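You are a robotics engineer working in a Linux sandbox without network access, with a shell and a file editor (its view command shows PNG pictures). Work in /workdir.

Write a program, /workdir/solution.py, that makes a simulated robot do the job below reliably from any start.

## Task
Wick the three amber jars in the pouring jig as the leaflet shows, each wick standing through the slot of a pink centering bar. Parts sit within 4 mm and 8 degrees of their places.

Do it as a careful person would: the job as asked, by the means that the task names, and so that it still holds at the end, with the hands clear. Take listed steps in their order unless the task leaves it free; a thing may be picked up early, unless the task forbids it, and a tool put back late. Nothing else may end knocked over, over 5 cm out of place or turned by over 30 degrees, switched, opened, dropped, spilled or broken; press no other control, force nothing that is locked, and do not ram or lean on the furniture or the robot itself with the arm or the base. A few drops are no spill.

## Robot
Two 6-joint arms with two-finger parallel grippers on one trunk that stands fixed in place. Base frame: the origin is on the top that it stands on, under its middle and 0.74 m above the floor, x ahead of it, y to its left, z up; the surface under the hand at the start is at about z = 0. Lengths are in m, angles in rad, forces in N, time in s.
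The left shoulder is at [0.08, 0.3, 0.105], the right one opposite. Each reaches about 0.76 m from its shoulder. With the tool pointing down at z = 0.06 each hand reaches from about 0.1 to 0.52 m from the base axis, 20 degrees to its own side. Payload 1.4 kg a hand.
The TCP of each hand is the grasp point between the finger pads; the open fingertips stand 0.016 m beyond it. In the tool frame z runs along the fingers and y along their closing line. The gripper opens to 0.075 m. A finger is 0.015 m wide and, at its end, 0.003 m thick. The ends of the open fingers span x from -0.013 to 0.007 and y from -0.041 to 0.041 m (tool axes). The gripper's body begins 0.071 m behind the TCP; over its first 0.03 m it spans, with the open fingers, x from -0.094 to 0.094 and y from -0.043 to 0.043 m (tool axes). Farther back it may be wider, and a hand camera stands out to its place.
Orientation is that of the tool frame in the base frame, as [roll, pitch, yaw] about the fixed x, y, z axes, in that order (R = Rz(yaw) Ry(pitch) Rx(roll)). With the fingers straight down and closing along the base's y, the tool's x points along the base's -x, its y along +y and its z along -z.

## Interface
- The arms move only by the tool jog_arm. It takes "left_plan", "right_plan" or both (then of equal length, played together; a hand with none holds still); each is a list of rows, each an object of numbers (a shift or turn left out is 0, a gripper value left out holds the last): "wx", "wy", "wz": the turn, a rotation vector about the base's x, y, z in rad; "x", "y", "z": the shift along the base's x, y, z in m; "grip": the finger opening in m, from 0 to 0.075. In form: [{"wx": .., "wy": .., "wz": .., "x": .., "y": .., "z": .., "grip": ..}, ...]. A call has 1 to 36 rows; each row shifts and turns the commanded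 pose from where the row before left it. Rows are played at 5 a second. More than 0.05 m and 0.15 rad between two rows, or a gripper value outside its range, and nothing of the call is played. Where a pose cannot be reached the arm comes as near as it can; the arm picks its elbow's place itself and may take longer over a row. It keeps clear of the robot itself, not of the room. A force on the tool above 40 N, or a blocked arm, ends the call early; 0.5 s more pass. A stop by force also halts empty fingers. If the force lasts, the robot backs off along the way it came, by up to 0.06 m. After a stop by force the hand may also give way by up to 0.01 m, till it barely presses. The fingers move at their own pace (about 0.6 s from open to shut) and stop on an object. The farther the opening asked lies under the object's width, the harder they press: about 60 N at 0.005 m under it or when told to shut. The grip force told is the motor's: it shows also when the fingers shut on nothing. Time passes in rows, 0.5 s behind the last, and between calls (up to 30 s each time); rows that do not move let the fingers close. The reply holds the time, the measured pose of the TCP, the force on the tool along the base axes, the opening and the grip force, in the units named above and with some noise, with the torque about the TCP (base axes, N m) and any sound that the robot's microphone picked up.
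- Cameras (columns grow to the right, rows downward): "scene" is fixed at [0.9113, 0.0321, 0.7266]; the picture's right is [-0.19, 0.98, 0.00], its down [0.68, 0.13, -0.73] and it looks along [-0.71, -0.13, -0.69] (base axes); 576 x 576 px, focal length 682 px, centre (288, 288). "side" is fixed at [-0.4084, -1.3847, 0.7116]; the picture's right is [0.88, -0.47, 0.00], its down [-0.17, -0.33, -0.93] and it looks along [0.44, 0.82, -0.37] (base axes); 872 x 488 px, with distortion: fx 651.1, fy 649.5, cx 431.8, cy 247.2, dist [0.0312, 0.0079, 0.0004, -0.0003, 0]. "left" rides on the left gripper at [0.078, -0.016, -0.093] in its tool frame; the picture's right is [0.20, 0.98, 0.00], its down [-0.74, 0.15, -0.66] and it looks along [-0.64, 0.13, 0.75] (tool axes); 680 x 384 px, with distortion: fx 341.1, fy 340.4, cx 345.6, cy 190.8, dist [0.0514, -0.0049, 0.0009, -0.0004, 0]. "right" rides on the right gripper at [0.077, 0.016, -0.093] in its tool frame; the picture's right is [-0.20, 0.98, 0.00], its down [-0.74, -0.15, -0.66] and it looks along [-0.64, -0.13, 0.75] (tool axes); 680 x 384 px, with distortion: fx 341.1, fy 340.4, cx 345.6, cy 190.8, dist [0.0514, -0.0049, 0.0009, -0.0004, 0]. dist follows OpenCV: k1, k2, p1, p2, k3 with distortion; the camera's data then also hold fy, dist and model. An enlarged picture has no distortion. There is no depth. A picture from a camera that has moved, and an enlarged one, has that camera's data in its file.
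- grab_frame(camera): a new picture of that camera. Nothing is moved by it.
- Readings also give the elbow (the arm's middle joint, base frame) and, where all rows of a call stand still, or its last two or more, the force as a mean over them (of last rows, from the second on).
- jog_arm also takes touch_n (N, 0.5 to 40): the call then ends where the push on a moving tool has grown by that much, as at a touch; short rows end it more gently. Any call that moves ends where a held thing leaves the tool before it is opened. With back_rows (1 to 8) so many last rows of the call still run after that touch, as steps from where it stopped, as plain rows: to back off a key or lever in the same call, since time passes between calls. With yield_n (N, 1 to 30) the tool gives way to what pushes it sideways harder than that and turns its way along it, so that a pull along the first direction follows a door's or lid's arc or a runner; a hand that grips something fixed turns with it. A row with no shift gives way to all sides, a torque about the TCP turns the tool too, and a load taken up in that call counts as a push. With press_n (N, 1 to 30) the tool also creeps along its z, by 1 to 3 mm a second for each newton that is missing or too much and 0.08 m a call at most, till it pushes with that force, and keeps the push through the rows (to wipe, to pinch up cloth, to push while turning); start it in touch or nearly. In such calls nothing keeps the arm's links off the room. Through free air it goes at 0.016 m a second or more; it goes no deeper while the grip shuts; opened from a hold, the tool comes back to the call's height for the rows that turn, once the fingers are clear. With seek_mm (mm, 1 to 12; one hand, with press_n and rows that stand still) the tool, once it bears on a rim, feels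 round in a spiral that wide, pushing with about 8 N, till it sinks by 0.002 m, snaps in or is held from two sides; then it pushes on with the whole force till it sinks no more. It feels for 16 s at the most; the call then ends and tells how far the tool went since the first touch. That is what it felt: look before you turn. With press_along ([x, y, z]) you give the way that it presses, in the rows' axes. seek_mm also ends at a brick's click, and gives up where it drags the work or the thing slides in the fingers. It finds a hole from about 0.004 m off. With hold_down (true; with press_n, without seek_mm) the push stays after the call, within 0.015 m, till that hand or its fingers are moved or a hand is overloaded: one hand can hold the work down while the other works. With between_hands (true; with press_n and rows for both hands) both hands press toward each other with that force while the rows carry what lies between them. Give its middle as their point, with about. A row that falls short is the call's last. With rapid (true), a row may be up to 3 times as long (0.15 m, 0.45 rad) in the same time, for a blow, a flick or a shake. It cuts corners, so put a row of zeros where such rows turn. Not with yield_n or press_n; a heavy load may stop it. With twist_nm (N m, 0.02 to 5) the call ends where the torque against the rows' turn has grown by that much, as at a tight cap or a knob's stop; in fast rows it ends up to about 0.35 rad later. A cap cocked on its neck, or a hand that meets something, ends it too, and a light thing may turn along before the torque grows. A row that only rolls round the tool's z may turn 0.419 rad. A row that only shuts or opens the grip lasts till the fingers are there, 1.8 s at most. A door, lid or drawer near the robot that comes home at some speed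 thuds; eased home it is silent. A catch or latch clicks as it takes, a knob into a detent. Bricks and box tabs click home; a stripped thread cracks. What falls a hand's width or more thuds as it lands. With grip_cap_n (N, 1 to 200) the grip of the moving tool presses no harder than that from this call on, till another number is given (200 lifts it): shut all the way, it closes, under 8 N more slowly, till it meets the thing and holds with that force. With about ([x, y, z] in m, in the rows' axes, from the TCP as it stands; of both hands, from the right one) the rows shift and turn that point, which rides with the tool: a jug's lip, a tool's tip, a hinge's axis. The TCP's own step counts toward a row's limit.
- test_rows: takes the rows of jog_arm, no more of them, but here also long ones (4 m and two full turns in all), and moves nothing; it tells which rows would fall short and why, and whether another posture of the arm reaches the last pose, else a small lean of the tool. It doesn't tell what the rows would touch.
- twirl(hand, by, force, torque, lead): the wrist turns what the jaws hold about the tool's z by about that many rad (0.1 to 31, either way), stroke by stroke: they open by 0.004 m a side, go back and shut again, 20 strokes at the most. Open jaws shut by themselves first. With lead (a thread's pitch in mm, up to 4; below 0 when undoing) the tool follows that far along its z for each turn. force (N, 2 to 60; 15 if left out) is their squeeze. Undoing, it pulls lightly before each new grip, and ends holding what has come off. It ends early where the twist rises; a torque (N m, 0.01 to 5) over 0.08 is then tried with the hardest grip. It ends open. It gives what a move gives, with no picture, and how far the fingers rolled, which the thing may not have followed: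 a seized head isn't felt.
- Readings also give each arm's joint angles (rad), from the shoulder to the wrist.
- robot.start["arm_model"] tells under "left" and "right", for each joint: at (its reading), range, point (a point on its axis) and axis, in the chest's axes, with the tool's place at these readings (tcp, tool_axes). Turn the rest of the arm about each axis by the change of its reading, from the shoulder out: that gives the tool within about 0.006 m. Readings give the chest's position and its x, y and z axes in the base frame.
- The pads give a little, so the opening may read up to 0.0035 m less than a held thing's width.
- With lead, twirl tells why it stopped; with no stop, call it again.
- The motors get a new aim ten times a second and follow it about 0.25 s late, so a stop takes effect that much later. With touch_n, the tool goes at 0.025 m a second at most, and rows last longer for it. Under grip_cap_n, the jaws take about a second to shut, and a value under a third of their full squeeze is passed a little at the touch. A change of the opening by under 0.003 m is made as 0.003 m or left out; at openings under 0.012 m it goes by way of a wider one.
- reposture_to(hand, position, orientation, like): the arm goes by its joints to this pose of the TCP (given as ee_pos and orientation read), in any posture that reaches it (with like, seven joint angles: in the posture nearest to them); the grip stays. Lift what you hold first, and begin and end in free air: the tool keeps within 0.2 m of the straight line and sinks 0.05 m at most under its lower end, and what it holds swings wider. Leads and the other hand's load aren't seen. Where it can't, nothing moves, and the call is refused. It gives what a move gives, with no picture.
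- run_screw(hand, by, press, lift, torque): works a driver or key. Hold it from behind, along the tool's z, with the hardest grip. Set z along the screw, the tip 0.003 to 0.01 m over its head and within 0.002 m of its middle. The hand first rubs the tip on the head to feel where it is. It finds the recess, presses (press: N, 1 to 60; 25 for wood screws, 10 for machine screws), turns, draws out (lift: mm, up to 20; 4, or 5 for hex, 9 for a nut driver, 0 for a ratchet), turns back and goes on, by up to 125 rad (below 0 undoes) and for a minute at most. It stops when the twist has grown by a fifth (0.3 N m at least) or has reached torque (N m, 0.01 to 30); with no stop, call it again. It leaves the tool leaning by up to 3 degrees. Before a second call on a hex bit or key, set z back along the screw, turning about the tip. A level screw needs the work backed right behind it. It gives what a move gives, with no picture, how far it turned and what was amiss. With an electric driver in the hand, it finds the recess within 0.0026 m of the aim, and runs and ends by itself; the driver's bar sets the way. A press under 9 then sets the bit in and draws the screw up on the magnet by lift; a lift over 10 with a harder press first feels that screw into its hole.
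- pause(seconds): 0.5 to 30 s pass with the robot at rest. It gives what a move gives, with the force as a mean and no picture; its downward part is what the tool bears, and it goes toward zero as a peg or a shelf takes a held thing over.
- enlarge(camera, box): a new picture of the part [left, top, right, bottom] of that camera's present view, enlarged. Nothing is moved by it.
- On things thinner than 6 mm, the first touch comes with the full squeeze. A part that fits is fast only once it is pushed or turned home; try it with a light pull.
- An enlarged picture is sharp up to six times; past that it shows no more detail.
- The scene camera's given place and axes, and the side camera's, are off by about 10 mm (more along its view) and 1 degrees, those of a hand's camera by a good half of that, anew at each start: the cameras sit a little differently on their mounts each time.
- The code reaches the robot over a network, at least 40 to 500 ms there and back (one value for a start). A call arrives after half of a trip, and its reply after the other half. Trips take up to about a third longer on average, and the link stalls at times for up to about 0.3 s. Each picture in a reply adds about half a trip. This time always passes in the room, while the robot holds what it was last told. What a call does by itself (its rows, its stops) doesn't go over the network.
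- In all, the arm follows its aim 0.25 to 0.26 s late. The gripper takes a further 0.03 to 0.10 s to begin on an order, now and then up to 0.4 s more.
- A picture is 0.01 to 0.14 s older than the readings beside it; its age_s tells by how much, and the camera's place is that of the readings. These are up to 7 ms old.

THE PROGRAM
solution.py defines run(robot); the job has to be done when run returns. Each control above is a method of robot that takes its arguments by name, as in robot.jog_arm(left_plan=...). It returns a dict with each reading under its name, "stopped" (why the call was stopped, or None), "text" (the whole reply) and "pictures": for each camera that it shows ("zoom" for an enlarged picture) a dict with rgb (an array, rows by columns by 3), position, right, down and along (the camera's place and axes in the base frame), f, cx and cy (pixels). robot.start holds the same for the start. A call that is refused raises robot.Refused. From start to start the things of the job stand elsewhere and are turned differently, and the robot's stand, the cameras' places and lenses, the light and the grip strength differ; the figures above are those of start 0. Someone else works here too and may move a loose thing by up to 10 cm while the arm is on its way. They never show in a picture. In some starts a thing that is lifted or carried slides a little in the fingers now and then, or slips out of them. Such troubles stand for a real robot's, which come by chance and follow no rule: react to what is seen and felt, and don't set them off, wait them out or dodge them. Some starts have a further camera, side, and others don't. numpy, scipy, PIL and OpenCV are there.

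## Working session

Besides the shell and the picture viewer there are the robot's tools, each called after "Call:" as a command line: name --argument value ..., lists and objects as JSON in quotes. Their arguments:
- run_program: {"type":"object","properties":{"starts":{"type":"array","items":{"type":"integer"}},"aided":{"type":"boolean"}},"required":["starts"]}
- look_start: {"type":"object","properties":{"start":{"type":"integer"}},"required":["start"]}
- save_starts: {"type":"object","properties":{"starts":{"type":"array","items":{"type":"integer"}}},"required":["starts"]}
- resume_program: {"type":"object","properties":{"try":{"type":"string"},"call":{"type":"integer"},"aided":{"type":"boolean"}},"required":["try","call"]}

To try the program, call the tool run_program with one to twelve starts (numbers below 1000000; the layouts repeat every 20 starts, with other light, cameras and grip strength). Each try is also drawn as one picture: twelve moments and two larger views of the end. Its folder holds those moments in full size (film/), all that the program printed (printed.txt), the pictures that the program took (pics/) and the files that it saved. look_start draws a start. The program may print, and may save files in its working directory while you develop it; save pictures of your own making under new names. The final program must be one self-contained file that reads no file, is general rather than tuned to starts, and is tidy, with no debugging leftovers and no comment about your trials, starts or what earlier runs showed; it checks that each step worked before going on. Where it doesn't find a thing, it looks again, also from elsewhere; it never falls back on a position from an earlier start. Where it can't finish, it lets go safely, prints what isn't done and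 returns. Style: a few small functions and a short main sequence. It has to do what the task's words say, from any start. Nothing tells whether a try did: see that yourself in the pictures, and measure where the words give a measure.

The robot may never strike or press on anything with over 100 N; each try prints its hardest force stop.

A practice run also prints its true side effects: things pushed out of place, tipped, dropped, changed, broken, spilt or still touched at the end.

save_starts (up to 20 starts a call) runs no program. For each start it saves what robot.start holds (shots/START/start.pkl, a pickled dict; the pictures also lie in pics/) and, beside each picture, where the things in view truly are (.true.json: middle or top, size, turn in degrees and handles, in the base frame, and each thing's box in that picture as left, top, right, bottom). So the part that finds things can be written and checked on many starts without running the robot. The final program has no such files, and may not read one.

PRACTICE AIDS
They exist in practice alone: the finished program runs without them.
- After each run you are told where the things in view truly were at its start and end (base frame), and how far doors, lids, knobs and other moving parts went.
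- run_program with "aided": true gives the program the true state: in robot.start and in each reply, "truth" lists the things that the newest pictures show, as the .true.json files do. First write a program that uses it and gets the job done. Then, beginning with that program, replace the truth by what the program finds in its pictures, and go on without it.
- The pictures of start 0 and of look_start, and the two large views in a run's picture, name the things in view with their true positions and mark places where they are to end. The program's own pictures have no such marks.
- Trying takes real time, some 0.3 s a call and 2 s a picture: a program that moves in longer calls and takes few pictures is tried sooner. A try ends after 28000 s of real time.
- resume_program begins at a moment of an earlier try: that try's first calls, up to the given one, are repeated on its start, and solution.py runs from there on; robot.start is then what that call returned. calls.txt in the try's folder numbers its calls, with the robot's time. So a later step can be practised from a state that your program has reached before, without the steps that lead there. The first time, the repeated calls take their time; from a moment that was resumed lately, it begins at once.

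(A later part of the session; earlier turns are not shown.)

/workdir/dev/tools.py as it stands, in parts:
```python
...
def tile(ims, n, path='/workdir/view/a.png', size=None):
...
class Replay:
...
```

```bash
cd /workdir; cat dev/logger.py dev/recorder.py dev/snap.py dev/sum.py dev/tools.py; ls runs; ls runs/011_start2
```

```text
# ---- dev only: log to dbg.txt
_DBG = []
def dbg(*a):
    _DBG.append(' '.join(str(x) for x in a))
    if globals().get('ECHO'): print(_DBG[-1], flush=True)
    else: open('dbg.txt', 'a').write(_DBG[-1] + '\n')
_NAMES = {'amber jar': 'jar', 'wooden wick': 'wick', 'centering bar': 'bar'}
def _n(cell): return '#%d' % (cell.robot.i if getattr(type(cell.robot), 'replay', 0) else len(cell.robot.log))
def _truth(cell):
    tr = cell.robot.truth or []
    for t in tr:
        if t['name'] == 'pouring jig': cell._jig = t['centre']
    return tr
def _err(cell, thing):
    tr = _truth(cell)
    if not hasattr(cell, '_jig'): return ''
    j = cell._jig
    T = np.array([[0, 1, 0, j[0]], [-1, 0, 0, j[1]], [0, 0, 1, 0.012], [0, 0, 0, 1.]]) @ inv(cell.jig.T) @ thing.T
    ts = [t for t in tr if _NAMES.get(t['name']) == thing.kind.name]
    if not ts: return 'unseen'
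    t = min(ts, key=lambda t: norm(T[:3, 3] - t['centre'])); d = (T[:3, 3] - t['centre']) * 1000
    if norm(d) > 25: return 'FAR(%.0f %.0f %.0f)' % tuple(T[:3, 3] * 1000)
    yaw = np.degrees(np.arctan2(T[1, 0], T[0, 0])); tilt = np.degrees(np.arccos(np.clip(T[2, 2], -1, 1)))
    return 'err(%.1f %.1f %.1f' % tuple(d) + ('' if thing.kind is JARS else ' y%.0f' % ((yaw - t['yaw'] + 90) % 180 - 90)) + ' t%.0f/%d z%.0f)' % (tilt, t['tilt'], t['centre'][2] * 1000)
def _tw(T): return '[%.1f %.1f %.1f|%.1f %.1f %.1f]' % tuple(to_twist(T) / ([MM] * 3 + [DEG] * 3))
def _wrap(owner, name):
    def deco(f):
        old = owner[name] if isinstance(owner, dict) else getattr(owner, name)
        new = lambda *a, **k: f(old, *a, **k)
        if isinstance(owner, dict): owner[name] = new
        else: setattr(owner, name, new)
    return deco
@_wrap(Cell, 'look')
def _(old, cell, arm, things, *a, **k):
    h0, l0, n0 = arm.hand.T, [t.local for t in things], _n(cell)
    r = old(cell, arm, things, *a, **k)
    dbg(n0, '  look hand', _tw(inv(h0) @ arm.hand.T), *['| %s %.2f %s %s' % (t.kind.name, s, _err(cell, t), 'held' + _tw(t.local @ t.grasp.T) if t.parent else 'd' + _tw(inv(l) @ t.local)) for t, s, l in zip(things, r, l0)])
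    return r
@_wrap(Cell, 'fix')
def _(old, cell, view):
    h0 = view.parent.T; r = old(cell, view); _truth(cell)
    dbg(_n(cell), '  fix', r, _tw(inv(h0) @ view.parent.T)); return r
@_wrap(Arm, 'advance')
def _(old, arm, T, *a, **k):
    n0 = _n(arm.cell)
    r = old(arm, T, *a, **k); dbg(n0, _n(arm.cell), '  advance short %.1f' % (r / MM), _tw(inv(T) @ arm.hand.T)); return r
@_wrap(Arm, 'settle')
def _(old, arm, T, *a, **k):
    n0 = _n(arm.cell)
    r = old(arm, T, *a, **k); dbg(n0, _n(arm.cell), '  settle', _tw(inv(T) @ arm.hand.T)); return r
@_wrap(Arm, 'grip')
def _(old, arm, gap, *a, **k):
    h0 = arm.hand.T
    r = old(arm, gap, *a, **k); dbg(_n(arm.cell), '  grip %.1f -> %.1f' % (gap / MM, arm.gap / MM), _tw(inv(h0) @ arm.hand.T)); return r
@_wrap(Arm, 'jog')
def _(old, arm, *a, **k):
    r = old(arm, *a, **k)
    if r: dbg(_n(arm.cell), '  STOPPED', r)
    return r
@_wrap(globals(), 'plan')
def _(old, cell, kind, *a):
    m = old(cell, kind, *a)
    dbg(_n(cell), 'PLAN', m.arm.side, kind.name, (m.thing.T[:3, 3] * 1000).round(), '->', (m.goal[:3, 3] * 1000).round(), 'relay' * (not m.entry), 'g%d cost %.1f' % ((kind.grasps + kind.turners).index(m.grasp), m.cost)); return m
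@_wrap(globals(), 'find')
def _(old, cell, kind, views, spots):
    known = cell.all(kind); r = old(cell, kind, views, spots)
    if len(known) < 3: dbg(_n(cell), 'FIND', kind.name, len(known), '->', len(cell.all(kind)), *[_err(cell, t) for t in cell.all(kind) if t not in known])
    return r
_tinit = Trouble.__init__
def _trouble(self, *a):
    _tinit(self, *a); dbg('TROUBLE', *a)
Trouble.__init__ = _trouble
_SNAPS = []
def _snap(cell, what, arm, things=()):
    gi = lambda t: None if t.grasp is None else (t.kind.grasps + t.kind.turners).index(t.grasp)
    _SNAPS.append(dict(n=int(_n(cell)[1:]), what=what, arm=cell.arms.index(arm), focus=[cell.things.index(t) for t in things],
        arms=[dict(q=a.q, gap=a.gap, errors=a.chain.errors, cov=a.chain.cov, mount=a.mount, reading=a.reading) for a in cell.arms],
        things=[dict(kind=KINDS.index(t.kind), local=t.local, prior=t.prior, cov=t.cov, level=t.level, grasp=gi(t),
                     held=[i for i, a in enumerate(cell.arms) if a.load is t]) for t in cell.things],
        jig=cell.jig.T, scene=(cell.scene.prior, cell.scene.cov), truejig=getattr(cell, '_jig', None)))
@_wrap(Cell, 'look')
def _(old, cell, arm, things, *a, **k):
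    _snap(cell, 'look', arm, things); return old(cell, arm, things, *a, **k)
@_wrap(Cell, 'refresh')
def _(old, cell, arm):
    _snap(cell, 'refresh', arm); return old(cell, arm)
@_wrap(Cell, 'view')
def _(old, cell, *a, **k):
    v = old(cell, *a, **k)
    if v: v.n = int(_n(cell)[1:]) - 1
    return v
_SHAPES = {id(v): k for k, v in globals().items() if isinstance(v, Shape)} | {id(v): k for k, v in FINGERS.items()}
@_wrap(globals(), 'find_in_places')
def _(old, cell, kind, views):
    if kind is JARS:
        _snap(cell, 'find', cell.arms[0]); _SNAPS[-1].update(doubted=list(cell.doubted), views=[(v.n, v.T, [(_SHAPES[id(b.shape)], b.T) for b in v.blockers]) for v in views])
    known = cell.all(kind); old(cell, kind, views)
    if len(cell.all(kind)) > len(known): dbg(_n(cell), 'FOUND IN PLACE', kind.name, *[_err(cell, t) for t in cell.all(kind) if t not in known])

# ---- dev only
import pickle, time, traceback
np.set_printoptions(precision=1, suppress=True, linewidth=200)
class Recorder:
    def __init__(self, robot):
        self._r, self.start, self.Refused, self.log, self.truth = robot, robot.start, robot.Refused, [], robot.start.get('truth')
    def __getattr__(self, name):
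        def call(**kw):
            try: r = getattr(self._r, name)(**kw)
            except self.Refused as e:
                self.log.append((name, kw, str(e))); raise
            k = {a: b for a, b in r.items() if a != 'pictures'}
            k['pictures'] = {c: {a: b for a, b in p.items() if a != 'rgb'} for c, p in (r.get('pictures') or {}).items()}
            self.log.append((name, kw, k))
            if r.get('truth'): self.truth = r['truth']
            return r
        return call
_run = run
def run(robot):
    if type(robot).__name__ == 'Replay': return _run(robot)
    rec = Recorder(robot)
    try: _run(rec)
    except Exception: traceback.print_exc()
    finally:
        pickle.dump(dict(start=robot.start, log=rec.log, snaps=globals().get('_SNAPS')), open('log.pkl', 'wb'))
        print('cpu %.0f s, calls %d, pictures %d' % (time.process_time(), len(rec.log), sum(1 for e in rec.log if e[0] in ('grab_frame', 'enlarge'))))
"""Rebuilds the program's state at a look of an earlier run, with today's code."""
from tools import *
exec(load_src('k')); ECHO=True
exec(open('/workdir/dev/logger.py').read().split('_SNAPS = []')[0])
class Missing(Exception): pass
class Still:
    replay=True
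    def __init__(s,R,n):
        s.start,s.R,s.i,s.truth=R.start,R,n,None; s.group=[]
        while n<len(R.log) and R.log[n][0] in('grab_frame','enlarge'):
            key=(R.log[n][0],R.log[n][1]['camera'])
            if key in [g[0] for g in s.group]: break
            s.group.append((key,n)); n+=1
        seen={}
        for _,k in s.group:
            for t in R.log[k][2].get('truth') or []: seen[t['name'],tuple(t['centre'])]=t
        s.truth=list(seen.values())
    def get(s,name,camera):
        for key,k in s.group:
            if key==(name,camera):
                r=dict(s.R.log[k][2]); r['pictures']={c:dict(p,rgb=cv2.imread(s.R.files[k])[:,:,::-1]) for c,p in r['pictures'].items()}; return r
        raise Missing
    def grab_frame(s,camera): return s.get('grab_frame',camera)
    def enlarge(s,camera,box): return s.get('enlarge',camera)
VIEWS=[]
@_wrap(Cell,'view')
def _(old,cell,*a,**k):
    try: v=old(cell,*a,**k)
    except Missing: return None
    if v: VIEWS.append(v)
    return v
def load(run):
    R=Replay(run); R.snaps=pickle.load(open(glob.glob(f'/workdir/runs/{run}*')[0]+'/log.pkl','rb'))['snaps']; return R
def rebuild(R,s):
    c=Cell(Still(R,s['n'])); VIEWS.clear()
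    c.jig=Body(s['jig'],JIG); c.board,c.leaflet=Body(c.jig.T,BOARD),[Body(c.jig.T,LEAFLET)]; c.fixed+=[c.jig,c.board]; c.scene.expect(*s['scene'])
    if s['truejig'] is not None: c._jig=s['truejig']
    for a,d in zip(c.arms,s['arms']):
        a.q,a.gap,a.mount,a.reading=d['q'],d['gap'],d['mount'],d['reading']; a.chain.errors,a.chain.cov=d['errors'],d['cov']; a.renew()
    for d in s['things']:
        k=KINDS[d['kind']]; t=Thing(k,d['local'],d['level']); t.expect(d['prior'],d['cov']); t.local=d['local']
        t.grasp=None if d['grasp'] is None else (k.grasps+k.turners)[d['grasp']]
        for i in d['held']: c.arms[i].load=t; t.parent=c.arms[i].hand
        c.things.append(t)
    return c,c.arms[s['arm']],[c.things[i] for i in s['focus']]
def show(c,things,k=1):
    out=[]
    for v in VIEWS:
        im=np.ascontiguousarray((np.clip(v.rgb,0,1)**0.8*255).astype(np.uint8)[:,:,::-1])
        for ct in contours([(v,t) for t in things+[c.jig,c.board]],c.solids()):
            ct.scan(0.002); tr=ct.match(0.3)[1]
            for p,o,w in zip(ct.pixels,ct.outline,tr):
                q=np.round(p*16).astype(int); cv2.circle(im,(int(q[0]),int(q[1])),20,((0,255,0) if o else (255,255,0)) if w>0.2 else (255,0,0),-1,cv2.LINE_AA,4)
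        out.append(im)
    return out
if __name__=='__main__':
    R=load(sys.argv[1]); ims=[]
    for n in map(int,sys.argv[2:]):
        s=[s for s in R.snaps if s['n']==n][0]; c,arm,things=rebuild(R,s)
        if s['what']=='look': c.look(arm,things)
        else: c.refresh(arm)
        ims+=show(c,things)
    tile(ims,min(3,len(ims)),size=(600,400))
"""Summary of runs: python3 sum.py 011"""
import sys,glob,re,os
for d in sorted(glob.glob('/workdir/runs/%s*'%sys.argv[1])):
    L=open(d+'/dbg.txt').read().split('\n') if os.path.exists(d+'/dbg.txt') else []
    o=[];n=''
    for l in L:
        if l.startswith('#'): n=l.split()[0]
        if 'PLAN' in l: w=l.split(); o.append(w[2][0].upper()+w[3][0]+('*' if 'relay' in l else ''))
        elif 'TROUBLE' in l: o.append('[%s %s]'%(n,l[8:]))
        elif 'STOPPED' in l and 'left the tool' not in l: o.append('{%s}'%l[:90])
        elif 'FIND' in l and ('FAR' in l or '-> 3' not in l): o.append('<%s>'%l[:110])
        elif 'advance' in l and float(l.split('short')[1].split()[0])>2.5: o.append('(%s short %s)'%(n,l.split('short')[1].split()[0]))
    print(os.path.basename(d),' '.join(o))
import glob, pickle, json, sys, os
def load_src(upto='z'):
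    code = ''.join(open(f).read() for f in sorted(glob.glob('/workdir/src/*.py')) if os.path.basename(f)[0] <= upto)
    open('/tmp/_lib.py', 'w').write(code)
    return compile(code, '/tmp/_lib.py', 'exec')
import numpy as np, cv2
np.set_printoptions(precision=2, suppress=True, linewidth=200)
def unpack(p):
    p = dict(p)
    if 'png' in p: p['rgb'] = cv2.imdecode(p['png'], 1)[:, :, ::-1]
    return p
def cam_pose(p):
    from scipy.spatial.transform import Rotation
    T = np.eye(4); T[:3, :3] = Rotation.from_matrix(np.column_stack([p['right'], p['down'], p['along']])).as_matrix(); T[:3, 3] = p['position']
    return T
def truth(i):
    T = {}
    for f in glob.glob(f'/workdir/shots/{i}/pics/*.true.json'):
        for t in json.load(open(f))['things']: T[(t['name'], tuple(t['centre']))] = t
    return list(T.values())
def draw(view, conts, k=1, crop=None):
    im = np.ascontiguousarray((np.clip(view.rgb, 0, 1) ** 0.8 * 255).astype(np.uint8)[:, :, ::-1])
    im = cv2.resize(im, None, fx=k, fy=k, interpolation=cv2.INTER_CUBIC)
    for c in conts:
        for p, o in zip(c.pixels, c.outline):
            q = np.round(((p + 0.5) * k - 0.5) * 16).astype(int)
            cv2.circle(im, (int(q[0]), int(q[1])), 10, (0, 255, 0) if o else (255, 255, 0), -1, cv2.LINE_AA, 4)
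    return im
def tile(ims, n, path='/workdir/view/a.png', size=None):
    if size: 
        out = []
        for i in ims:
            s = min(size[0] / i.shape[1], size[1] / i.shape[0]); j = cv2.resize(i, None, fx=s, fy=s, interpolation=cv2.INTER_AREA)
            o = np.zeros((size[1], size[0], 3), np.uint8); o[:j.shape[0], :j.shape[1]] = j[:size[1], :size[0]]; out.append(o)
        ims = out
    ims = list(ims)
    while len(ims) % n: ims.append(np.zeros_like(ims[0]))
    cv2.imwrite(path, np.vstack([np.hstack(ims[i:i + n]) for i in range(0, len(ims), n)]))
class Replay:
    replay = True
    class Refused(Exception): pass
    class End(BaseException): pass
    def __init__(s, folder, strict=False):
        folder = glob.glob(f'/workdir/runs/{folder}*')[0] if not folder.startswith('/') else folder
        L = pickle.load(open(folder + '/log.pkl', 'rb')); s.start, s.log, s.i, s.truth = L['start'], L['log'], 0, L['start'].get('truth')
        fs = [f for f in sorted(glob.glob(folder + '/pics/*.png'), key=lambda f: int(os.path.basename(f).split('_')[0])) if not os.path.basename(f).startswith('000_')]
        s.files, k = {}, 0
        for i, e in enumerate(s.log):
            if isinstance(e[2], dict) and e[2]['pictures']: s.files[i] = fs[k]; k += 1
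    def __getattr__(s, name):
        def call(**kw):
            while s.i < len(s.log) and s.log[s.i][0] != name and 'jog_arm' in (name, s.log[s.i][0]):
                if name == 'jog_arm': return s.last
                s.last = s.log[s.i][2]; s.i += 1
            if s.i >= len(s.log): raise Replay.End()
            n, k, r = s.log[s.i]
            assert n == name, (s.i, n, name)
            if isinstance(r, str): s.i += 1; raise Replay.Refused(r)
            r = dict(r)
            if r['pictures']: r['pictures'] = {c: dict(p, rgb=cv2.imread(s.files[s.i])[:, :, ::-1]) for c, p in r['pictures'].items()}
            else: s.last = r
            if r.get('truth'): s.truth = r['truth']
            s.i += 1
            return r
        return call
NAMES = {'amber jar': 'jar', 'wooden wick': 'wick', 'centering bar': 'bar'}
def to_true(cell, truth):
    """transform from the cell's frame to the true base frame"""
    j = [t for t in truth if t['name'] == 'pouring jig'][0]['centre']
    T = np.array([[0, 1, 0, j[0]], [-1, 0, 0, j[1]], [0, 0, 1, 0.012], [0, 0, 0, 1.]])
    return T @ np.linalg.inv(cell.jig.T)
def compare(W, kind, T, truth):
    T = W @ T; ts = [t for t in truth if NAMES.get(t['name']) == kind]
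    t = min(ts, key=lambda t: np.linalg.norm(T[:3, 3] - t['centre'])); d = (T[:3, 3] - t['centre']) * 1000
    if np.linalg.norm(d) > 25: return 'FALSE %s' % T[:3, 3]
    yaw = np.degrees(np.arctan2(T[1, 0], T[0, 0])); tilt = np.degrees(np.arccos(np.clip(T[2, 2], -1, 1)))
    return '(%.0f %.0f %.0f' % tuple(d) + ('' if kind == 'jar' else ' y%.0f' % ((yaw - t['yaw'] + 90) % 180 - 90)) + ' t%.0f/%d)' % (tilt, t['tilt'])
def crop(view, thing, others, contours, size=300, extra=()):
    pts = thing.shape.cloud @ thing.T[:3, :3].T + thing.T[:3, 3]; px = view.project(pts)[0]
    mid = (px.min(0) + px.max(0)) / 2; k = size / (np.ptp(px, axis=0).max() * 1.4 + 10)
    M = np.array([[k, 0, size / 2 - k * mid[0]], [0, k, size / 2 - k * mid[1]]])
    im = cv2.warpAffine((np.clip(view.rgb, 0, 1) ** 0.8 * 255).astype(np.uint8)[:, :, ::-1], M, (size, size), flags=cv2.INTER_CUBIC)
    for c in contours([(view, t) for t in (thing, *extra)], others):
        c.scan(0.002); tr = c.match(0.3)[1]
        for p, o, w in zip(c.pixels, c.outline, tr):
            q = np.round((k * (p - mid) + size / 2) * 16).astype(int)
            cv2.circle(im, (int(q[0]), int(q[1])), 14, ((0, 255, 0) if o else (255, 255, 0)) if w > 0.2 else (255, 0, 0), -1, cv2.LINE_AA, 4)
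    return im
002_start5
002_start7
003_start2
004_start2
004_start9
005_start16
007_start0
007_start25
007_start7
008_start14
008_start19
008_start20
008_start23
008_start29
008_start35
008_start7
008_start8
009_start2
009_start6
010_start2
010_start6
010_start9
011_start0
011_start12
011_start2
011_start6
011_start7
011_start8
calls.txt
dbg.txt
film
film.png
log.pkl
pics
printed.txt
solution.py
```

```bash
cd /workdir; python3 dev/sum.py 011; cut -c1-210 runs/011_start2/dbg.txt | head -150
```

```text
011_start0 <#28 FIND bar 0 -> 2 err(0.3 -0.1 -0.2 y-0 t0/0 z20) err(0.2 -0.2 -0.1 y0 t1/0 z20)> Lj Lj [#79 a jar is not where it was] <#87 FIND bar 2 -> 2> Lj Rj [#152 a wick has been moved] <#158 FIND wick 2 -> 2> Rj [#178 a jar is not where it was] Rj [#206 a jar slipped out of the fingers] Rj Rw Rw Rw Rb Rb Rb* Rb Rw Rb Rb
011_start12 Lj Lj Lj Lw Rw Lw Rb Rb (#406 short 2.6) Rb
011_start2 Lj [#30 a wick has been moved] <#36 FIND wick 2 -> 2> <#59 FIND wick 2 -> 3 FAR(237 41 21)> Lj Lj Lj [#164 a jar slipped out of the fingers] Lj Rw (#256 short 48.6) (#271 short 46.4) (#290 short 47.4) [#290 the wick does not go down] Rw (#340 short 46.6) {#364   STOPPED stopped in row 2 (right hand): the force on the tool passed its limit at 41} (#359 short 52.8) (#378 short 46.8) [#378 the wick does not go down] Rw {#433   STOPPED stopped in row 2 (right hand): the force on the tool passed its limit at 45} (#428 short 52.9) {#460   STOPPED stopped in row 2 (right hand): the force on the tool passed its limit at 42} (#455 short 52.7) (#472 short 45.6) [#472 the wick does not go down] Rw (#535 short 47.0) (#554 short 47.3) (#573 short 47.3) [#573 the wick does not go down] Rw (#635 short 47.0) (#652 short 47.2) (#671 short 47.1) [#671 the wick does not go down] Lw [#765 no wick can be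 taken where it lies] [#765 no wick can be taken where it lies] [#765 no wick can be taken where it lies] [#765 no wick can be taken where it lies] [#765 no wick can be taken where it lies] [#765 no wick can be taken where it lies]
011_start6 Lj Rj Lj Rw Rw Rw Rb Rb Rb [#447 a bar slipped out of the fingers] Rb Lb
011_start7 Lj Lj Rj Lw Rw Lw Rb Rb Rb Rb Rb* Lb Lb Lb
011_start8 <#28 FIND jar 0 -> 3 err(-3.9 -2.4 0.8 t0/0 z42) err(0.3 -0.4 0.8 t0/0 z42) FAR(290 169 27)> <#28 FIND bar 0 -> 2 err(-0.5 0.1 0.6 y-0 t2/0 z20) err(0.1 -0.2 -0.2 y0 t1/0 z20)> Rj [#31 a jar is not where it was] <#39 FIND bar 2 -> 2> Rj Lj [#106 a jar is not where it was] Rj Lj [#164 a jar is not where it was] Lj Rw Rw Rw Rb Rb Rb* (#499 short 70.0) [#501 the fingers did not get a bar] Rb* (#525 short 50.5) [#527 the fingers did not get a bar] Rb* (#550 short 55.1) [#552 the fingers did not get a bar] Rb* (#588 short 66.0) [#590 the fingers did not get a bar] Rb* (#628 short 56.8) [#630 the fingers did not get a bar] Rb* (#672 short 69.3) [#674 the fingers did not get a bar]
#3   grip 30.0 -> 30.2 [0.0 1.0 0.6|0.3 -0.4 0.0]
#5   grip 75.0 -> 74.9 [-1.0 -1.2 0.2|0.1 -0.1 0.3]
#7   grip 30.0 -> 30.4 [-1.0 0.5 0.7|-0.3 -0.2 -0.3]
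#9   grip 75.0 -> 74.9 [0.1 0.3 0.2|0.0 -0.0 -0.2]
#13   fix True [-8.9 -18.3 8.1|-3.3 1.3 -0.1]
#15   fix True [-5.9 -0.9 -2.2|-0.3 0.0 0.2]
#17   fix False [0.0 -0.0 0.0|0.0 0.0 0.0]
#19   fix True [1.7 1.6 -1.6|0.0 -0.5 0.1]
#21   fix True [9.0 -38.4 0.1|2.1 2.3 1.4]
#23   fix True [-5.5 -0.9 1.3|-0.2 -0.1 -0.2]
#25   fix True [0.2 1.1 -0.6|-0.2 -0.1 -0.1]
#27   fix True [-0.3 -1.6 -1.9|0.4 -0.3 -0.2]
#28 FIND jar 0 -> 3 err(0.4 0.9 -0.1 t1/0 z42) err(0.2 0.7 0.5 t1/0 z42) err(0.8 -0.0 1.5 t0/0 z42)
#28 FIND wick 0 -> 3 err(0.2 0.4 0.2 y-3 t0/0 z58) err(0.5 0.1 -0.7 y-0 t0/0 z58) err(0.3 0.0 -0.5 y-0 t0/0 z58)
#28 FIND bar 0 -> 3 err(0.2 -0.2 -0.0 y0 t1/0 z20) err(-0.2 -0.2 -0.1 y0 t1/0 z20) err(-0.2 -0.1 -0.2 y0 t1/0 z8)
#28 PLAN left jar [282. 150.  42.] -> [278. -50.  48.]  g1 cost 0.7
#28   grip 75.0 -> 74.9 [0.0 0.0 0.0|-0.0 0.0 -0.0]
#30   fix True [-1.0 0.6 -0.6|0.1 -0.3 -0.2]
TROUBLE a wick has been moved
#32   fix True [0.1 0.0 0.1|0.0 0.0 -0.0]
#33   fix True [0.2 -0.3 -0.3|-0.0 -0.0 0.0]
#34   grip 75.0 -> 74.9 [0.0 0.0 0.0|0.0 -0.0 0.0]
#35   fix True [0.2 -0.3 -0.0|-0.0 -0.0 0.1]
#36 FIND wick 2 -> 2
#39   fix True [-0.5 0.2 0.2|-0.1 0.1 -0.1]
#42   fix True [-0.6 0.1 -0.2|-0.0 -0.1 0.0]
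#44   fix False [0.0 0.0 -0.0|-0.0 0.0 -0.0]
#46   fix True [0.4 0.0 0.1|-0.1 -0.0 0.0]
#49   fix True [-0.8 -0.5 0.4|0.1 -0.1 0.1]
#52   fix True [-1.0 0.3 0.1|0.1 -0.1 -0.1]
#55   fix True [-0.1 -0.0 -0.3|-0.0 -0.0 -0.0]
#58   fix True [0.3 -0.1 0.5|0.0 0.0 -0.1]
#59 FIND wick 2 -> 3 FAR(237 41 21)
#59 PLAN left jar [282. 150.  42.] -> [278. -50.  48.]  g1 cost 0.7
#59   grip 75.0 -> 74.9 [0.0 -0.0 0.0|-0.0 -0.0 -0.0]
#61   fix True [-0.0 -0.4 0.3|0.1 0.0 -0.1]
#62   look hand [0.0 0.1 -0.3|-0.0 0.1 0.0] | jar 0.58 err(-0.1 0.3 0.2 t0/0 z42) d[-0.3 0.3 -0.3|0.1 -0.3 -0.0]
#65 #66   settle [0.0 0.8 1.0|0.3 0.0 -0.2]
#66   look hand [0.2 0.2 -0.5|0.0 0.0 -0.0] | jar 0.56 err(-0.2 0.5 1.0 t0/0 z42) d[0.2 0.0 0.8|-0.2 0.4 0.0]
#69 #75   advance short 0.3 [-0.2 -0.5 -0.3|0.0 0.2 0.3]
#76   grip 0.0 -> 55.1 [0.0 0.0 1.3|-0.0 -0.2 -0.1]
#78   fix True [0.1 0.3 0.1|-0.2 0.1 -0.0]
#78   look hand [0.2 0.0 -0.4|-0.0 0.0 -0.1] | jar 0.56 err(-0.8 0.6 1.4 t0/0 z75) held[0.7 -0.0 -1.1|0.0 -0.2 0.1]
#81 #86   settle [-1.2 0.2 -1.5|0.0 -0.2 0.0]
#86   look hand [0.0 0.4 -0.1|-0.1 0.0 -0.1] | jar 0.54 err(0.0 0.5 0.7 t0/0 z74) held[0.6 -0.1 -1.0|0.0 -0.2 0.2]
#89 #96   advance short 0.4 [1.0 -0.9 -0.7|-0.0 -0.2 0.2]
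#97   grip 67.0 -> 67.1 [-0.8 -0.0 1.4|0.1 0.1 0.0]
#99   look hand [0.1 -0.2 0.7|-0.1 0.1 0.0] | jar 0.73 err(-0.3 0.7 0.2 t0/0 z48) d[0.2 0.9 -0.3|-0.1 0.5 0.0]
#104   grip 75.0 -> 74.9 [-0.5 -0.6 -0.8|-0.2 -0.1 -0.0]
#105   fix True [-0.1 -0.2 0.0|-0.1 -0.0 0.1]
#105 PLAN left jar [389.  92.  42.] -> [277.  38.  48.]  g1 cost 0.8
#105   grip 75.0 -> 74.9 [0.0 0.0 -0.0|0.0 -0.0 -0.0]
#107   fix False [0.0 0.0 0.0|0.0 0.0 -0.0]
#108   look hand [-0.1 -0.3 -0.7|0.2 0.1 0.0] | jar 0.55 err(-0.1 0.1 0.3 t0/0 z42) d[-0.7 0.5 0.5|0.3 -0.1 -0.0]
#111 #112   settle [-0.7 -0.2 -1.0|-0.3 0.2 0.1]
#112   look hand [0.1 0.5 -0.5|0.1 0.0 -0.0] | jar 0.55 err(-0.1 -0.2 0.4 t0/0 z42) d[-0.2 0.0 0.1|0.4 -0.2 -0.0]
#115 #120   advance short 0.1 [0.5 0.6 -0.1|-0.2 0.1 -0.1]
#121   grip 0.0 -> 55.1 [-0.2 0.4 -0.1|0.2 -0.1 0.1]
#123   fix True [-0.1 0.2 1.0|-0.1 0.0 -0.2]
#123   look hand [0.5 -0.1 0.2|-0.0 0.1 -0.0] | jar 0.51 err(0.2 -0.3 0.6 t0/0 z74) held[0.7 0.0 -1.3|0.1 -0.4 0.2]
#126 #128   settle [-0.0 0.1 0.4|0.0 -0.0 -0.1]
#128   look hand [-0.4 -0.6 -0.4|0.0 -0.1 0.1] | jar 0.50 err(0.1 0.3 0.0 t0/0 z73) held[0.6 -0.0 -1.3|0.1 -0.5 0.0]
#131 #138   advance short 0.6 [-0.2 -0.5 -0.5|-0.0 0.0 0.0]
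#139   grip 67.0 -> 67.1 [-0.1 0.4 0.9|-0.0 0.1 -0.1]
#141   look hand [-0.4 0.5 -0.1|-0.0 0.0 0.0] | jar 0.71 err(0.2 0.5 0.1 t0/0 z48) d[0.3 0.4 -0.4|0.1 0.4 -0.0]
#146   grip 75.0 -> 74.9 [-1.3 0.5 -0.8|0.0 -0.4 0.3]
#147   fix True [0.4 -0.3 0.0|0.0 0.0 0.1]
#147 PLAN left jar [474. 104.  43.] -> [ 278. -138.   48.]  g1 cost 1.3
#147   grip 75.0 -> 74.9 [-0.0 0.0 -0.0|-0.0 0.0 -0.0]
#149   fix False [0.0 0.0 0.0|0.0 0.0 0.0]
#150   look hand [1.3 0.4 -0.7|0.1 -0.1 -0.1] | jar 0.56 err(0.1 -0.3 1.2 t1/0 z42) d[0.6 0.3 -0.3|0.6 -0.7 0.0]
#153 #154   settle [0.4 1.1 -0.2|-0.2 -0.3 -0.2]
#154   look hand [0.3 -0.1 0.2|0.0 0.2 0.1] | jar 0.59 err(-0.0 1.2 1.1 t0/0 z42) d[0.2 -1.4 -0.0|0.4 -0.1 -0.0]
#157 #163   advance short -0.5 [0.7 -0.3 0.5|-0.1 0.1 -0.0]
#164   grip 0.0 -> 55.1 [-0.8 0.1 0.1|-0.1 -0.1 0.0]
TROUBLE a jar slipped out of the fingers
#166   fix False [0.0 0.0 0.0|-0.0 0.0 -0.0]
#167   fix True [0.2 -0.1 -0.2|0.1 -0.0 0.0]
#169   grip 75.0 -> 74.9 [-0.9 0.9 -1.0|-0.4 -0.2 0.2]
#170   fix True [0.1 -0.2 0.1|-0.0 -0.0 0.1]
#171 FIND jar 2 -> 3 err(0.1 1.5 -0.9 t89/91 z40)
#171 PLAN left jar [478. 180.  39.] -> [ 278. -138.   48.]  g4 cost 4.6
#171   grip 75.0 -> 74.9 [-0.0 0.0 0.0|-0.0 0.0 0.0]
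#173   fix False [0.0 0.0 0.0|0.0 -0.0 0.0]
#174   look hand [0.2 0.6 0.1|-0.0 -0.0 -0.0] | jar 0.73 err(-0.3 0.3 -0.2 t89/91 z40) d[-0.6 -0.2 1.3|0.3 0.3 -0.0]
#177 #179   settle [-0.3 0.9 0.9|0.1 0.0 0.4]
#179   look hand [-0.2 -0.1 0.2|0.0 0.0 0.0] | jar 0.72 err(-0.2 0.1 0.0 t89/91 z40) d[-0.2 0.1 0.1|0.1 0.1 0.0]
#181 #189   advance short 1.4 [0.6 0.1 -1.5|-0.1 -0.2 0.0]
#190   grip 0.0 -> 54.3 [0.8 -2.7 2.1|0.7 0.7 1.1]
#193   fix True [-1.4 -0.2 -0.2|-0.0 -0.1 -0.0]
#193   look hand [0.2 -0.0 0.6|0.1 -0.1 -0.1] | jar 0.67 err(0.3 0.1 -0.0 t0/179 z71) held[-0.5 0.0 0.8|-0.5 -1.0 0.4]
#196 #201   settle [1.1 0.3 -0.0|0.1 0.3 -0.1]
#201   look hand [-0.3 -0.3 -0.3|-0.0 -0.1 0.0] | jar 0.67 err(-0.3 0.8 -0.1 t0/179 z73) held[-0.5 -0.1 0.5|-0.7 -1.3 0.6]
#204 #209   advance short 0.6 [-0.2 0.3 -0.6|-0.0 0.3 0.0]
#210   grip 67.0 -> 67.1 [-2.3 0.7 0.7|0.2 -0.8 0.1]
#212   look hand [-0.7 -0.1 -0.1|0.0 -0.1 0.0] | jar 0.69 err(0.6 0.3 -0.8 t0/180 z48) d[0.2 0.3 -1.3|-0.2 -0.5 0.0]
#217   grip 75.0 -> 74.9 [0.1 -0.2 -0.0|0.2 -0.2 -0.0]
#218   fix True [0.2 -0.0 0.3|-0.0 0.0 0.1]
#218 PLAN right wick [ 393. -135.   57.] -> [ 278. -138.   69.]  g1 cost 0.9
#219   grip 20.8 -> 20.3 [0.1 -0.0 -0.2|-0.0 -0.0 0.0]
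#221   fix False [0.0 0.0 -0.0|-0.0 0.0 0.0]
#222   look hand [-0.4 -0.5 -0.5|-0.0 -0.0 0.1] | wick 0.84 err(0.1 0.5 0.0 y-1 t0/0 z58) d[0.4 0.2 0.5|0.0 0.0 -0.2]
#225 #226   settle [-0.1 -1.0 -0.2|-0.2 0.1 0.0]
#226   look hand [0.5 0.7 -0.1|-0.0 0.1 -0.1] | wick 0.83 err(0.1 -0.5 0.1 y-1 t0/0 z58) d[-0.9 0.0 0.0|-0.0 -0.0 -0.0]
#229 #234   advance short -0.2 [0.0 -0.5 0.2|0.1 0.2 0.2]
#235   grip 0.0 -> 0.8 [0.3 0.4 -0.1|-0.1 0.1 -0.2]
#237   fix True [-0.2 -0.1 0.1|-0.1 0.0 0.1]
#237   look hand [-0.3 0.1 0.0|0.0 0.0 0.0] | wick 0.84 err(-0.6 0.2 0.7 y-2 t0/0 z136) held[1.0 0.2 -0.9|0.1 -0.6 1.5] | jar 0.69 err(0.2 0.5 -1.7 t1/180 z48) d[-0.2 -0.3 -0.9|0.5 -0.1 0.0]
#240 #245   settle [0.3 -1.1 0.8|0.2 0.2 -0.3]
#245   look hand [0.3 -0.0 0.0|0.0 0.0 -0.1] | wick 0.78 err(-0.7 -0.3 0.2 y-1 t1/1 z133) held[1.1 0.3 -1.0|0.1 -0.5 0.5] | jar 0.69 err(0.3 0.4 -1.8 t0/180 z48) d[0.1 0.0 -0.0|0.4 -0.2 0.0]
#248 #253   settle [0.3 -0.4 0.2|0.0 -0.0 0.2]
#253   look hand [0.0 0.1 0.0|0.0 0.0 0.0] | wick 0.81 err(-0.2 0.6 0.6 y-2 t0/0 z133) held[1.2 0.3 -1.0|0.2 -0.6 1.6] | jar 0.71 err(0.2 0.4 -1.8 t0/180 z48) d[-0.0 -0.1 -0.1|0.3 -0.3 0.0]
#256 #260   advance short 48.6 [-10.3 -1.8 -47.5|-0.0 -0.2 1.0]
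#263   fix True [0.0 -0.1 -0.1|-0.0 -0.0 0.0]
#263   look hand [0.0 0.2 0.1|0.1 -0.0 0.0] | wick 0.77 err(-0.2 0.0 0.1 y-3 t0/0 z136) held[0.9 0.3 -0.6|0.4 -0.2 2.1] | jar 0.68 err(0.1 0.3 -1.9 t0/180 z48) d[0.1 -0.1 -0.1|0.1 -0.4 0.0]
#266 #268   settle [0.1 -0.1 -0.0|0.1 0.4 0.1]
#268   look hand [-0.2 -0.1 0.0|-0.0 -0.0 0.0] | wick 0.77 err(-0.3 0.7 0.2 y-1 t0/1 z134) held[1.1 0.3 -0.8|0.3 -0.4 1.5] | jar 0.71 err(0.2 0.4 -1.8 t0/180 z48) d[-0.1 0.1 0.0|0.4 -0.3 0.0]
#271 #276   advance short 46.4 [-11.5 -1.3 -45.0|0.0 -0.3 -0.7]
#279   fix True [0.2 0.2 0.1|0.0 0.0 -0.1]
#279   look hand [-0.1 0.0 -0.1|-0.0 0.0 -0.1] | wick 0.79 err(-0.6 0.6 0.6 y-1 t2/2 z134) held[1.2 0.4 -1.6|0.1 1.0 0.6] | jar 0.69 err(0.2 -0.6 -1.8 t0/180 z48) d[0.0 -0.0 0.0|0.4 -0.1 0.0]
#282 #287   settle [0.2 0.6 -1.2|-0.1 -0.1 -0.2]
#287   look hand [-0.4 -0.3 -0.1|0.0 -0.1 0.1] | wick 0.82 err(-0.9 0.2 0.2 y-2 t0/0 z135) held[1.0 0.3 -1.5|0.2 1.1 1.6] | jar 0.71 err(0.2 -0.5 -1.8 t0/180 z48) d[-0.1 0.0 -0.0|0.2 -0.3 0.0]
#290 #295   advance short 47.4 [-13.4 -1.6 -45.4|-0.3 -0.4 0.3]
TROUBLE the wick does not go down
#297 #302   advance short 0.4 [0.2 -0.2 -0.4|0.0 -0.2 -0.2]
#303   grip 20.8 -> 20.8 [0.4 -0.7 0.8|-0.1 0.0 0.2]
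#306   fix True [0.1 -0.0 0.2|-0.1 -0.0 -0.0]
#307   fix False [0.0 0.0 0.0|-0.0 -0.0 -0.0]
#309   grip 75.0 -> 74.9 [-0.4 0.8 0.6|0.0 -0.1 -0.1]
#310   fix True [0.5 -0.2 -0.2|0.1 -0.0 -0.1]
#311 FIND wick 2 -> 3 err(-1.0 0.5 -0.2 y-2 t0/0 z58)
#311 PLAN right wick [ 406. -170.   58.] -> [ 278. -138.   69.]  g1 cost 0.9
#312   grip 20.8 -> 20.3 [0.4 0.3 0.3|-0.1 0.0 0.0]
#314   fix False [-0.0 0.0 0.0|-0.0 -0.0 0.0]
#315   look hand [0.2 -0.2 -0.3|-0.0 -0.0 0.1] | wick 0.81 err(-0.5 0.1 0.1 y-1 t0/0 z58) d[-0.6 -0.3 0.3|0.0 0.1 1.0]
#318 #320   settle [-0.7 -0.4 0.3|0.1 -0.0 -0.1]
#320   look hand [-0.0 0.4 -0.2|-0.0 -0.0 0.0] | wick 0.78 err(-0.5 -0.4 0.1 y-1 t0/0 z58) d[-0.5 0.2 -0.0|-0.0 0.1 0.0]
#323 #328   advance short -0.4 [-0.7 -0.9 0.4|0.1 0.0 0.1]
#329   grip 0.0 -> 0.8 [1.5 -0.2 1.5|-0.1 0.2 0.1]
#331   fix True [0.5 -0.4 0.5|0.0 0.2 -0.0]
#331   look hand [0.0 -0.1 0.2|0.0 0.0 0.0] | wick 0.84 err(-0.7 0.3 -0.0 y-2 t0/0 z140) held[-0.4 0.2 -2.6|0.1 -0.2 1.5] | jar 0.65 err(0.2 -0.6 -1.8 t1/180 z48) d[0.1 -0.0 0.1|0.5 -0.6 0.0]
#334 #337   settle [0.0 -0.1 0.1|0.0 -0.1 -0.2]
#337   look hand [-0.4 0.2 -0.3|0.0 -0.1 0.1] | wick 0.76 err(-0.8 0.1 -0.3 y-2 t0/0 z135) held[-0.1 0.3 -3.1|0.2 -0.4 1.4] | jar 0.69 err(0.2 -0.7 -1.9 t1/180 z48) d[0.1 -0.0 -0.2|0.2 -0.6 0.0]
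#340 #345   advance short 46.6 [-11.9 -0.8 -45.0|-0.1 -0.8 -0.5]
#348   fix True [0.2 0.1 0.1|0.0 0.0 -0.1]
#348   look hand [-0.1 0.2 -0.1|0.0 0.0 -0.0] | wick 0.77 err(-0.1 0.1 0.5 y-3 t3/3 z132) held[-0.2 0.2 -3.7|0.3 1.4 2.0] | jar 0.68 err(0.2 -0.6 -1.9 t1/180 z48) d[-0.1 0.0 0.1|0.4 -0.3 0.0]
#351 #356   settle [0.3 -0.4 0.1|0.0 0.0 0.0]
#356   look hand [-0.1 0.2 0.1|0.0 0.0 0.0] | wick 0.76 err(-0.3 -0.2 0.0 y-2 t0/1 z134) held[-0.1 0.2 -4.0|0.4 1.5 2.2] | jar 0.71 err(0.3 -0.6 -1.9 t0/180 z48) d[0.0 0.0 -0.0|0.2 -0.3 0.0]
#364   STOPPED stopped in row 2 (right hand): the force on the tool passed its limit at 41 N (the readings are from after the stop); the commanded pose is now the measured one
#359 #364   advance short 52.8 [-15.4 -1.8 -50.5|-0.8 -1.6 0.0]
```

View /workdir/runs/011_start2/film.png

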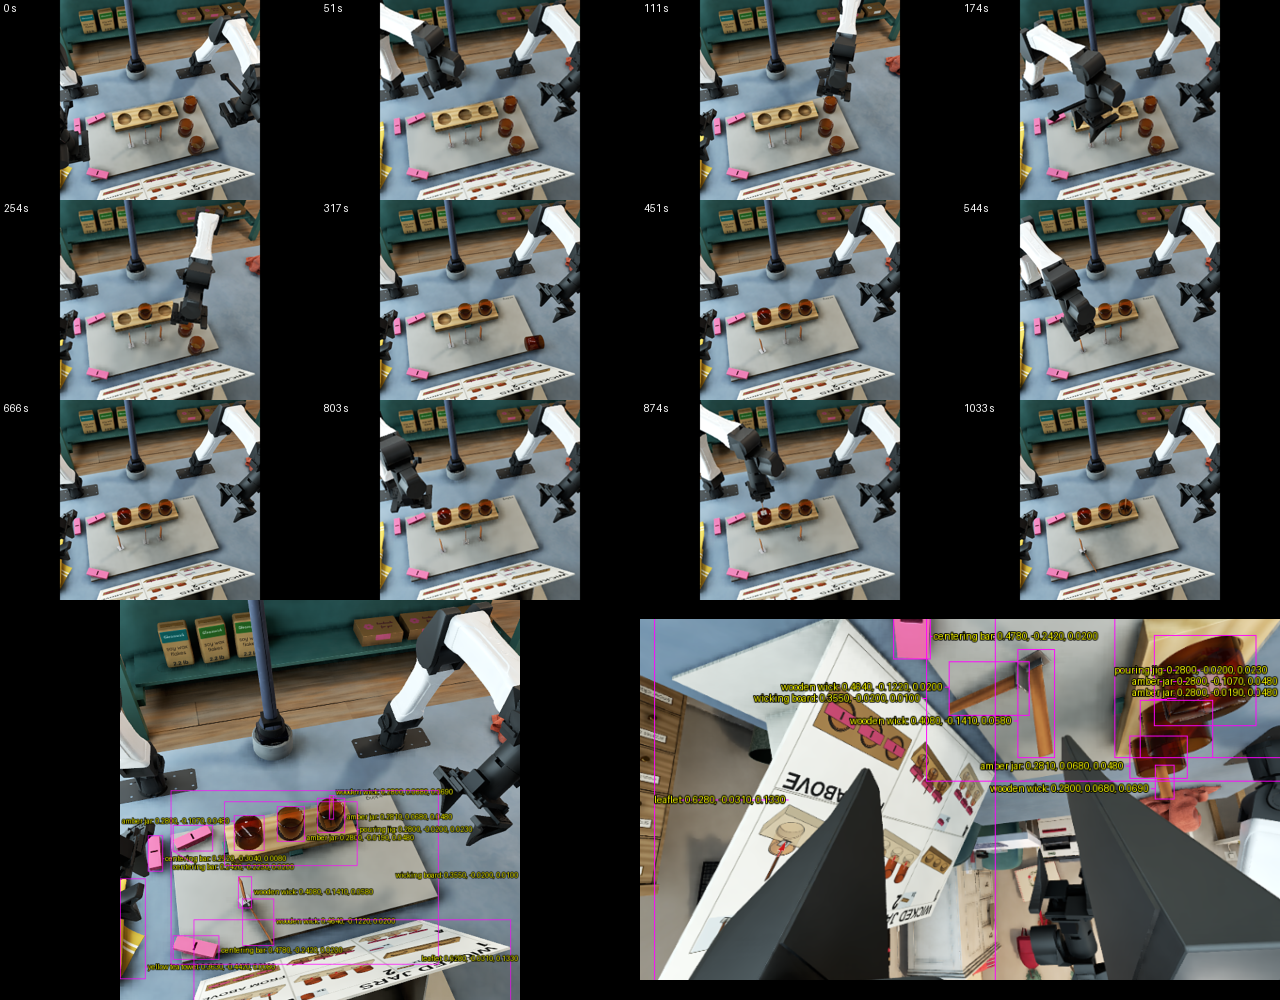

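```bash
cd /workdir/dev; export OMP_NUM_THREADS=1; python3 - <<'E'
from tools import *
R=Replay('011_start2')
ims=[]
for n in [174,175,176,179,180,181,193,194,195,212,213,214,141,142,143,150,151,152]:
    if n in R.files:
        print(n,R.log[n][0],R.log[n][1]); ims.append(cv2.imread(R.files[n]))
tile(ims,3,size=(520,300))
E
```

```text
174 enlarge {'camera': 'left', 'box': [116, 0, 568, 255]}
175 enlarge {'camera': 'right', 'box': [339, 142, 475, 219]}
176 enlarge {'camera': 'scene', 'box': [388, 355, 503, 470]}
179 enlarge {'camera': 'left', 'box': [102, 0, 576, 267]}
180 enlarge {'camera': 'scene', 'box': [387, 355, 503, 470]}
193 enlarge {'camera': 'left', 'box': [54, 0, 624, 321]}
194 enlarge {'camera': 'right', 'box': [392, 4, 680, 166]}
195 enlarge {'camera': 'scene', 'box': [129, 272, 244, 387]}
212 enlarge {'camera': 'left', 'box': [101, 0, 576, 268]}
213 enlarge {'camera': 'right', 'box': [378, 0, 680, 170]}
214 enlarge {'camera': 'scene', 'box': [127, 279, 242, 394]}
141 enlarge {'camera': 'left', 'box': [111, 0, 564, 256]}
142 enlarge {'camera': 'right', 'box': [463, 86, 641, 187]}
143 enlarge {'camera': 'scene', 'box': [246, 254, 361, 369]}
150 enlarge {'camera': 'left', 'box': [117, 0, 561, 251]}
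151 enlarge {'camera': 'right', 'box': [335, 133, 471, 210]}
152 enlarge {'camera': 'scene', 'box': [335, 363, 451, 478]}
```

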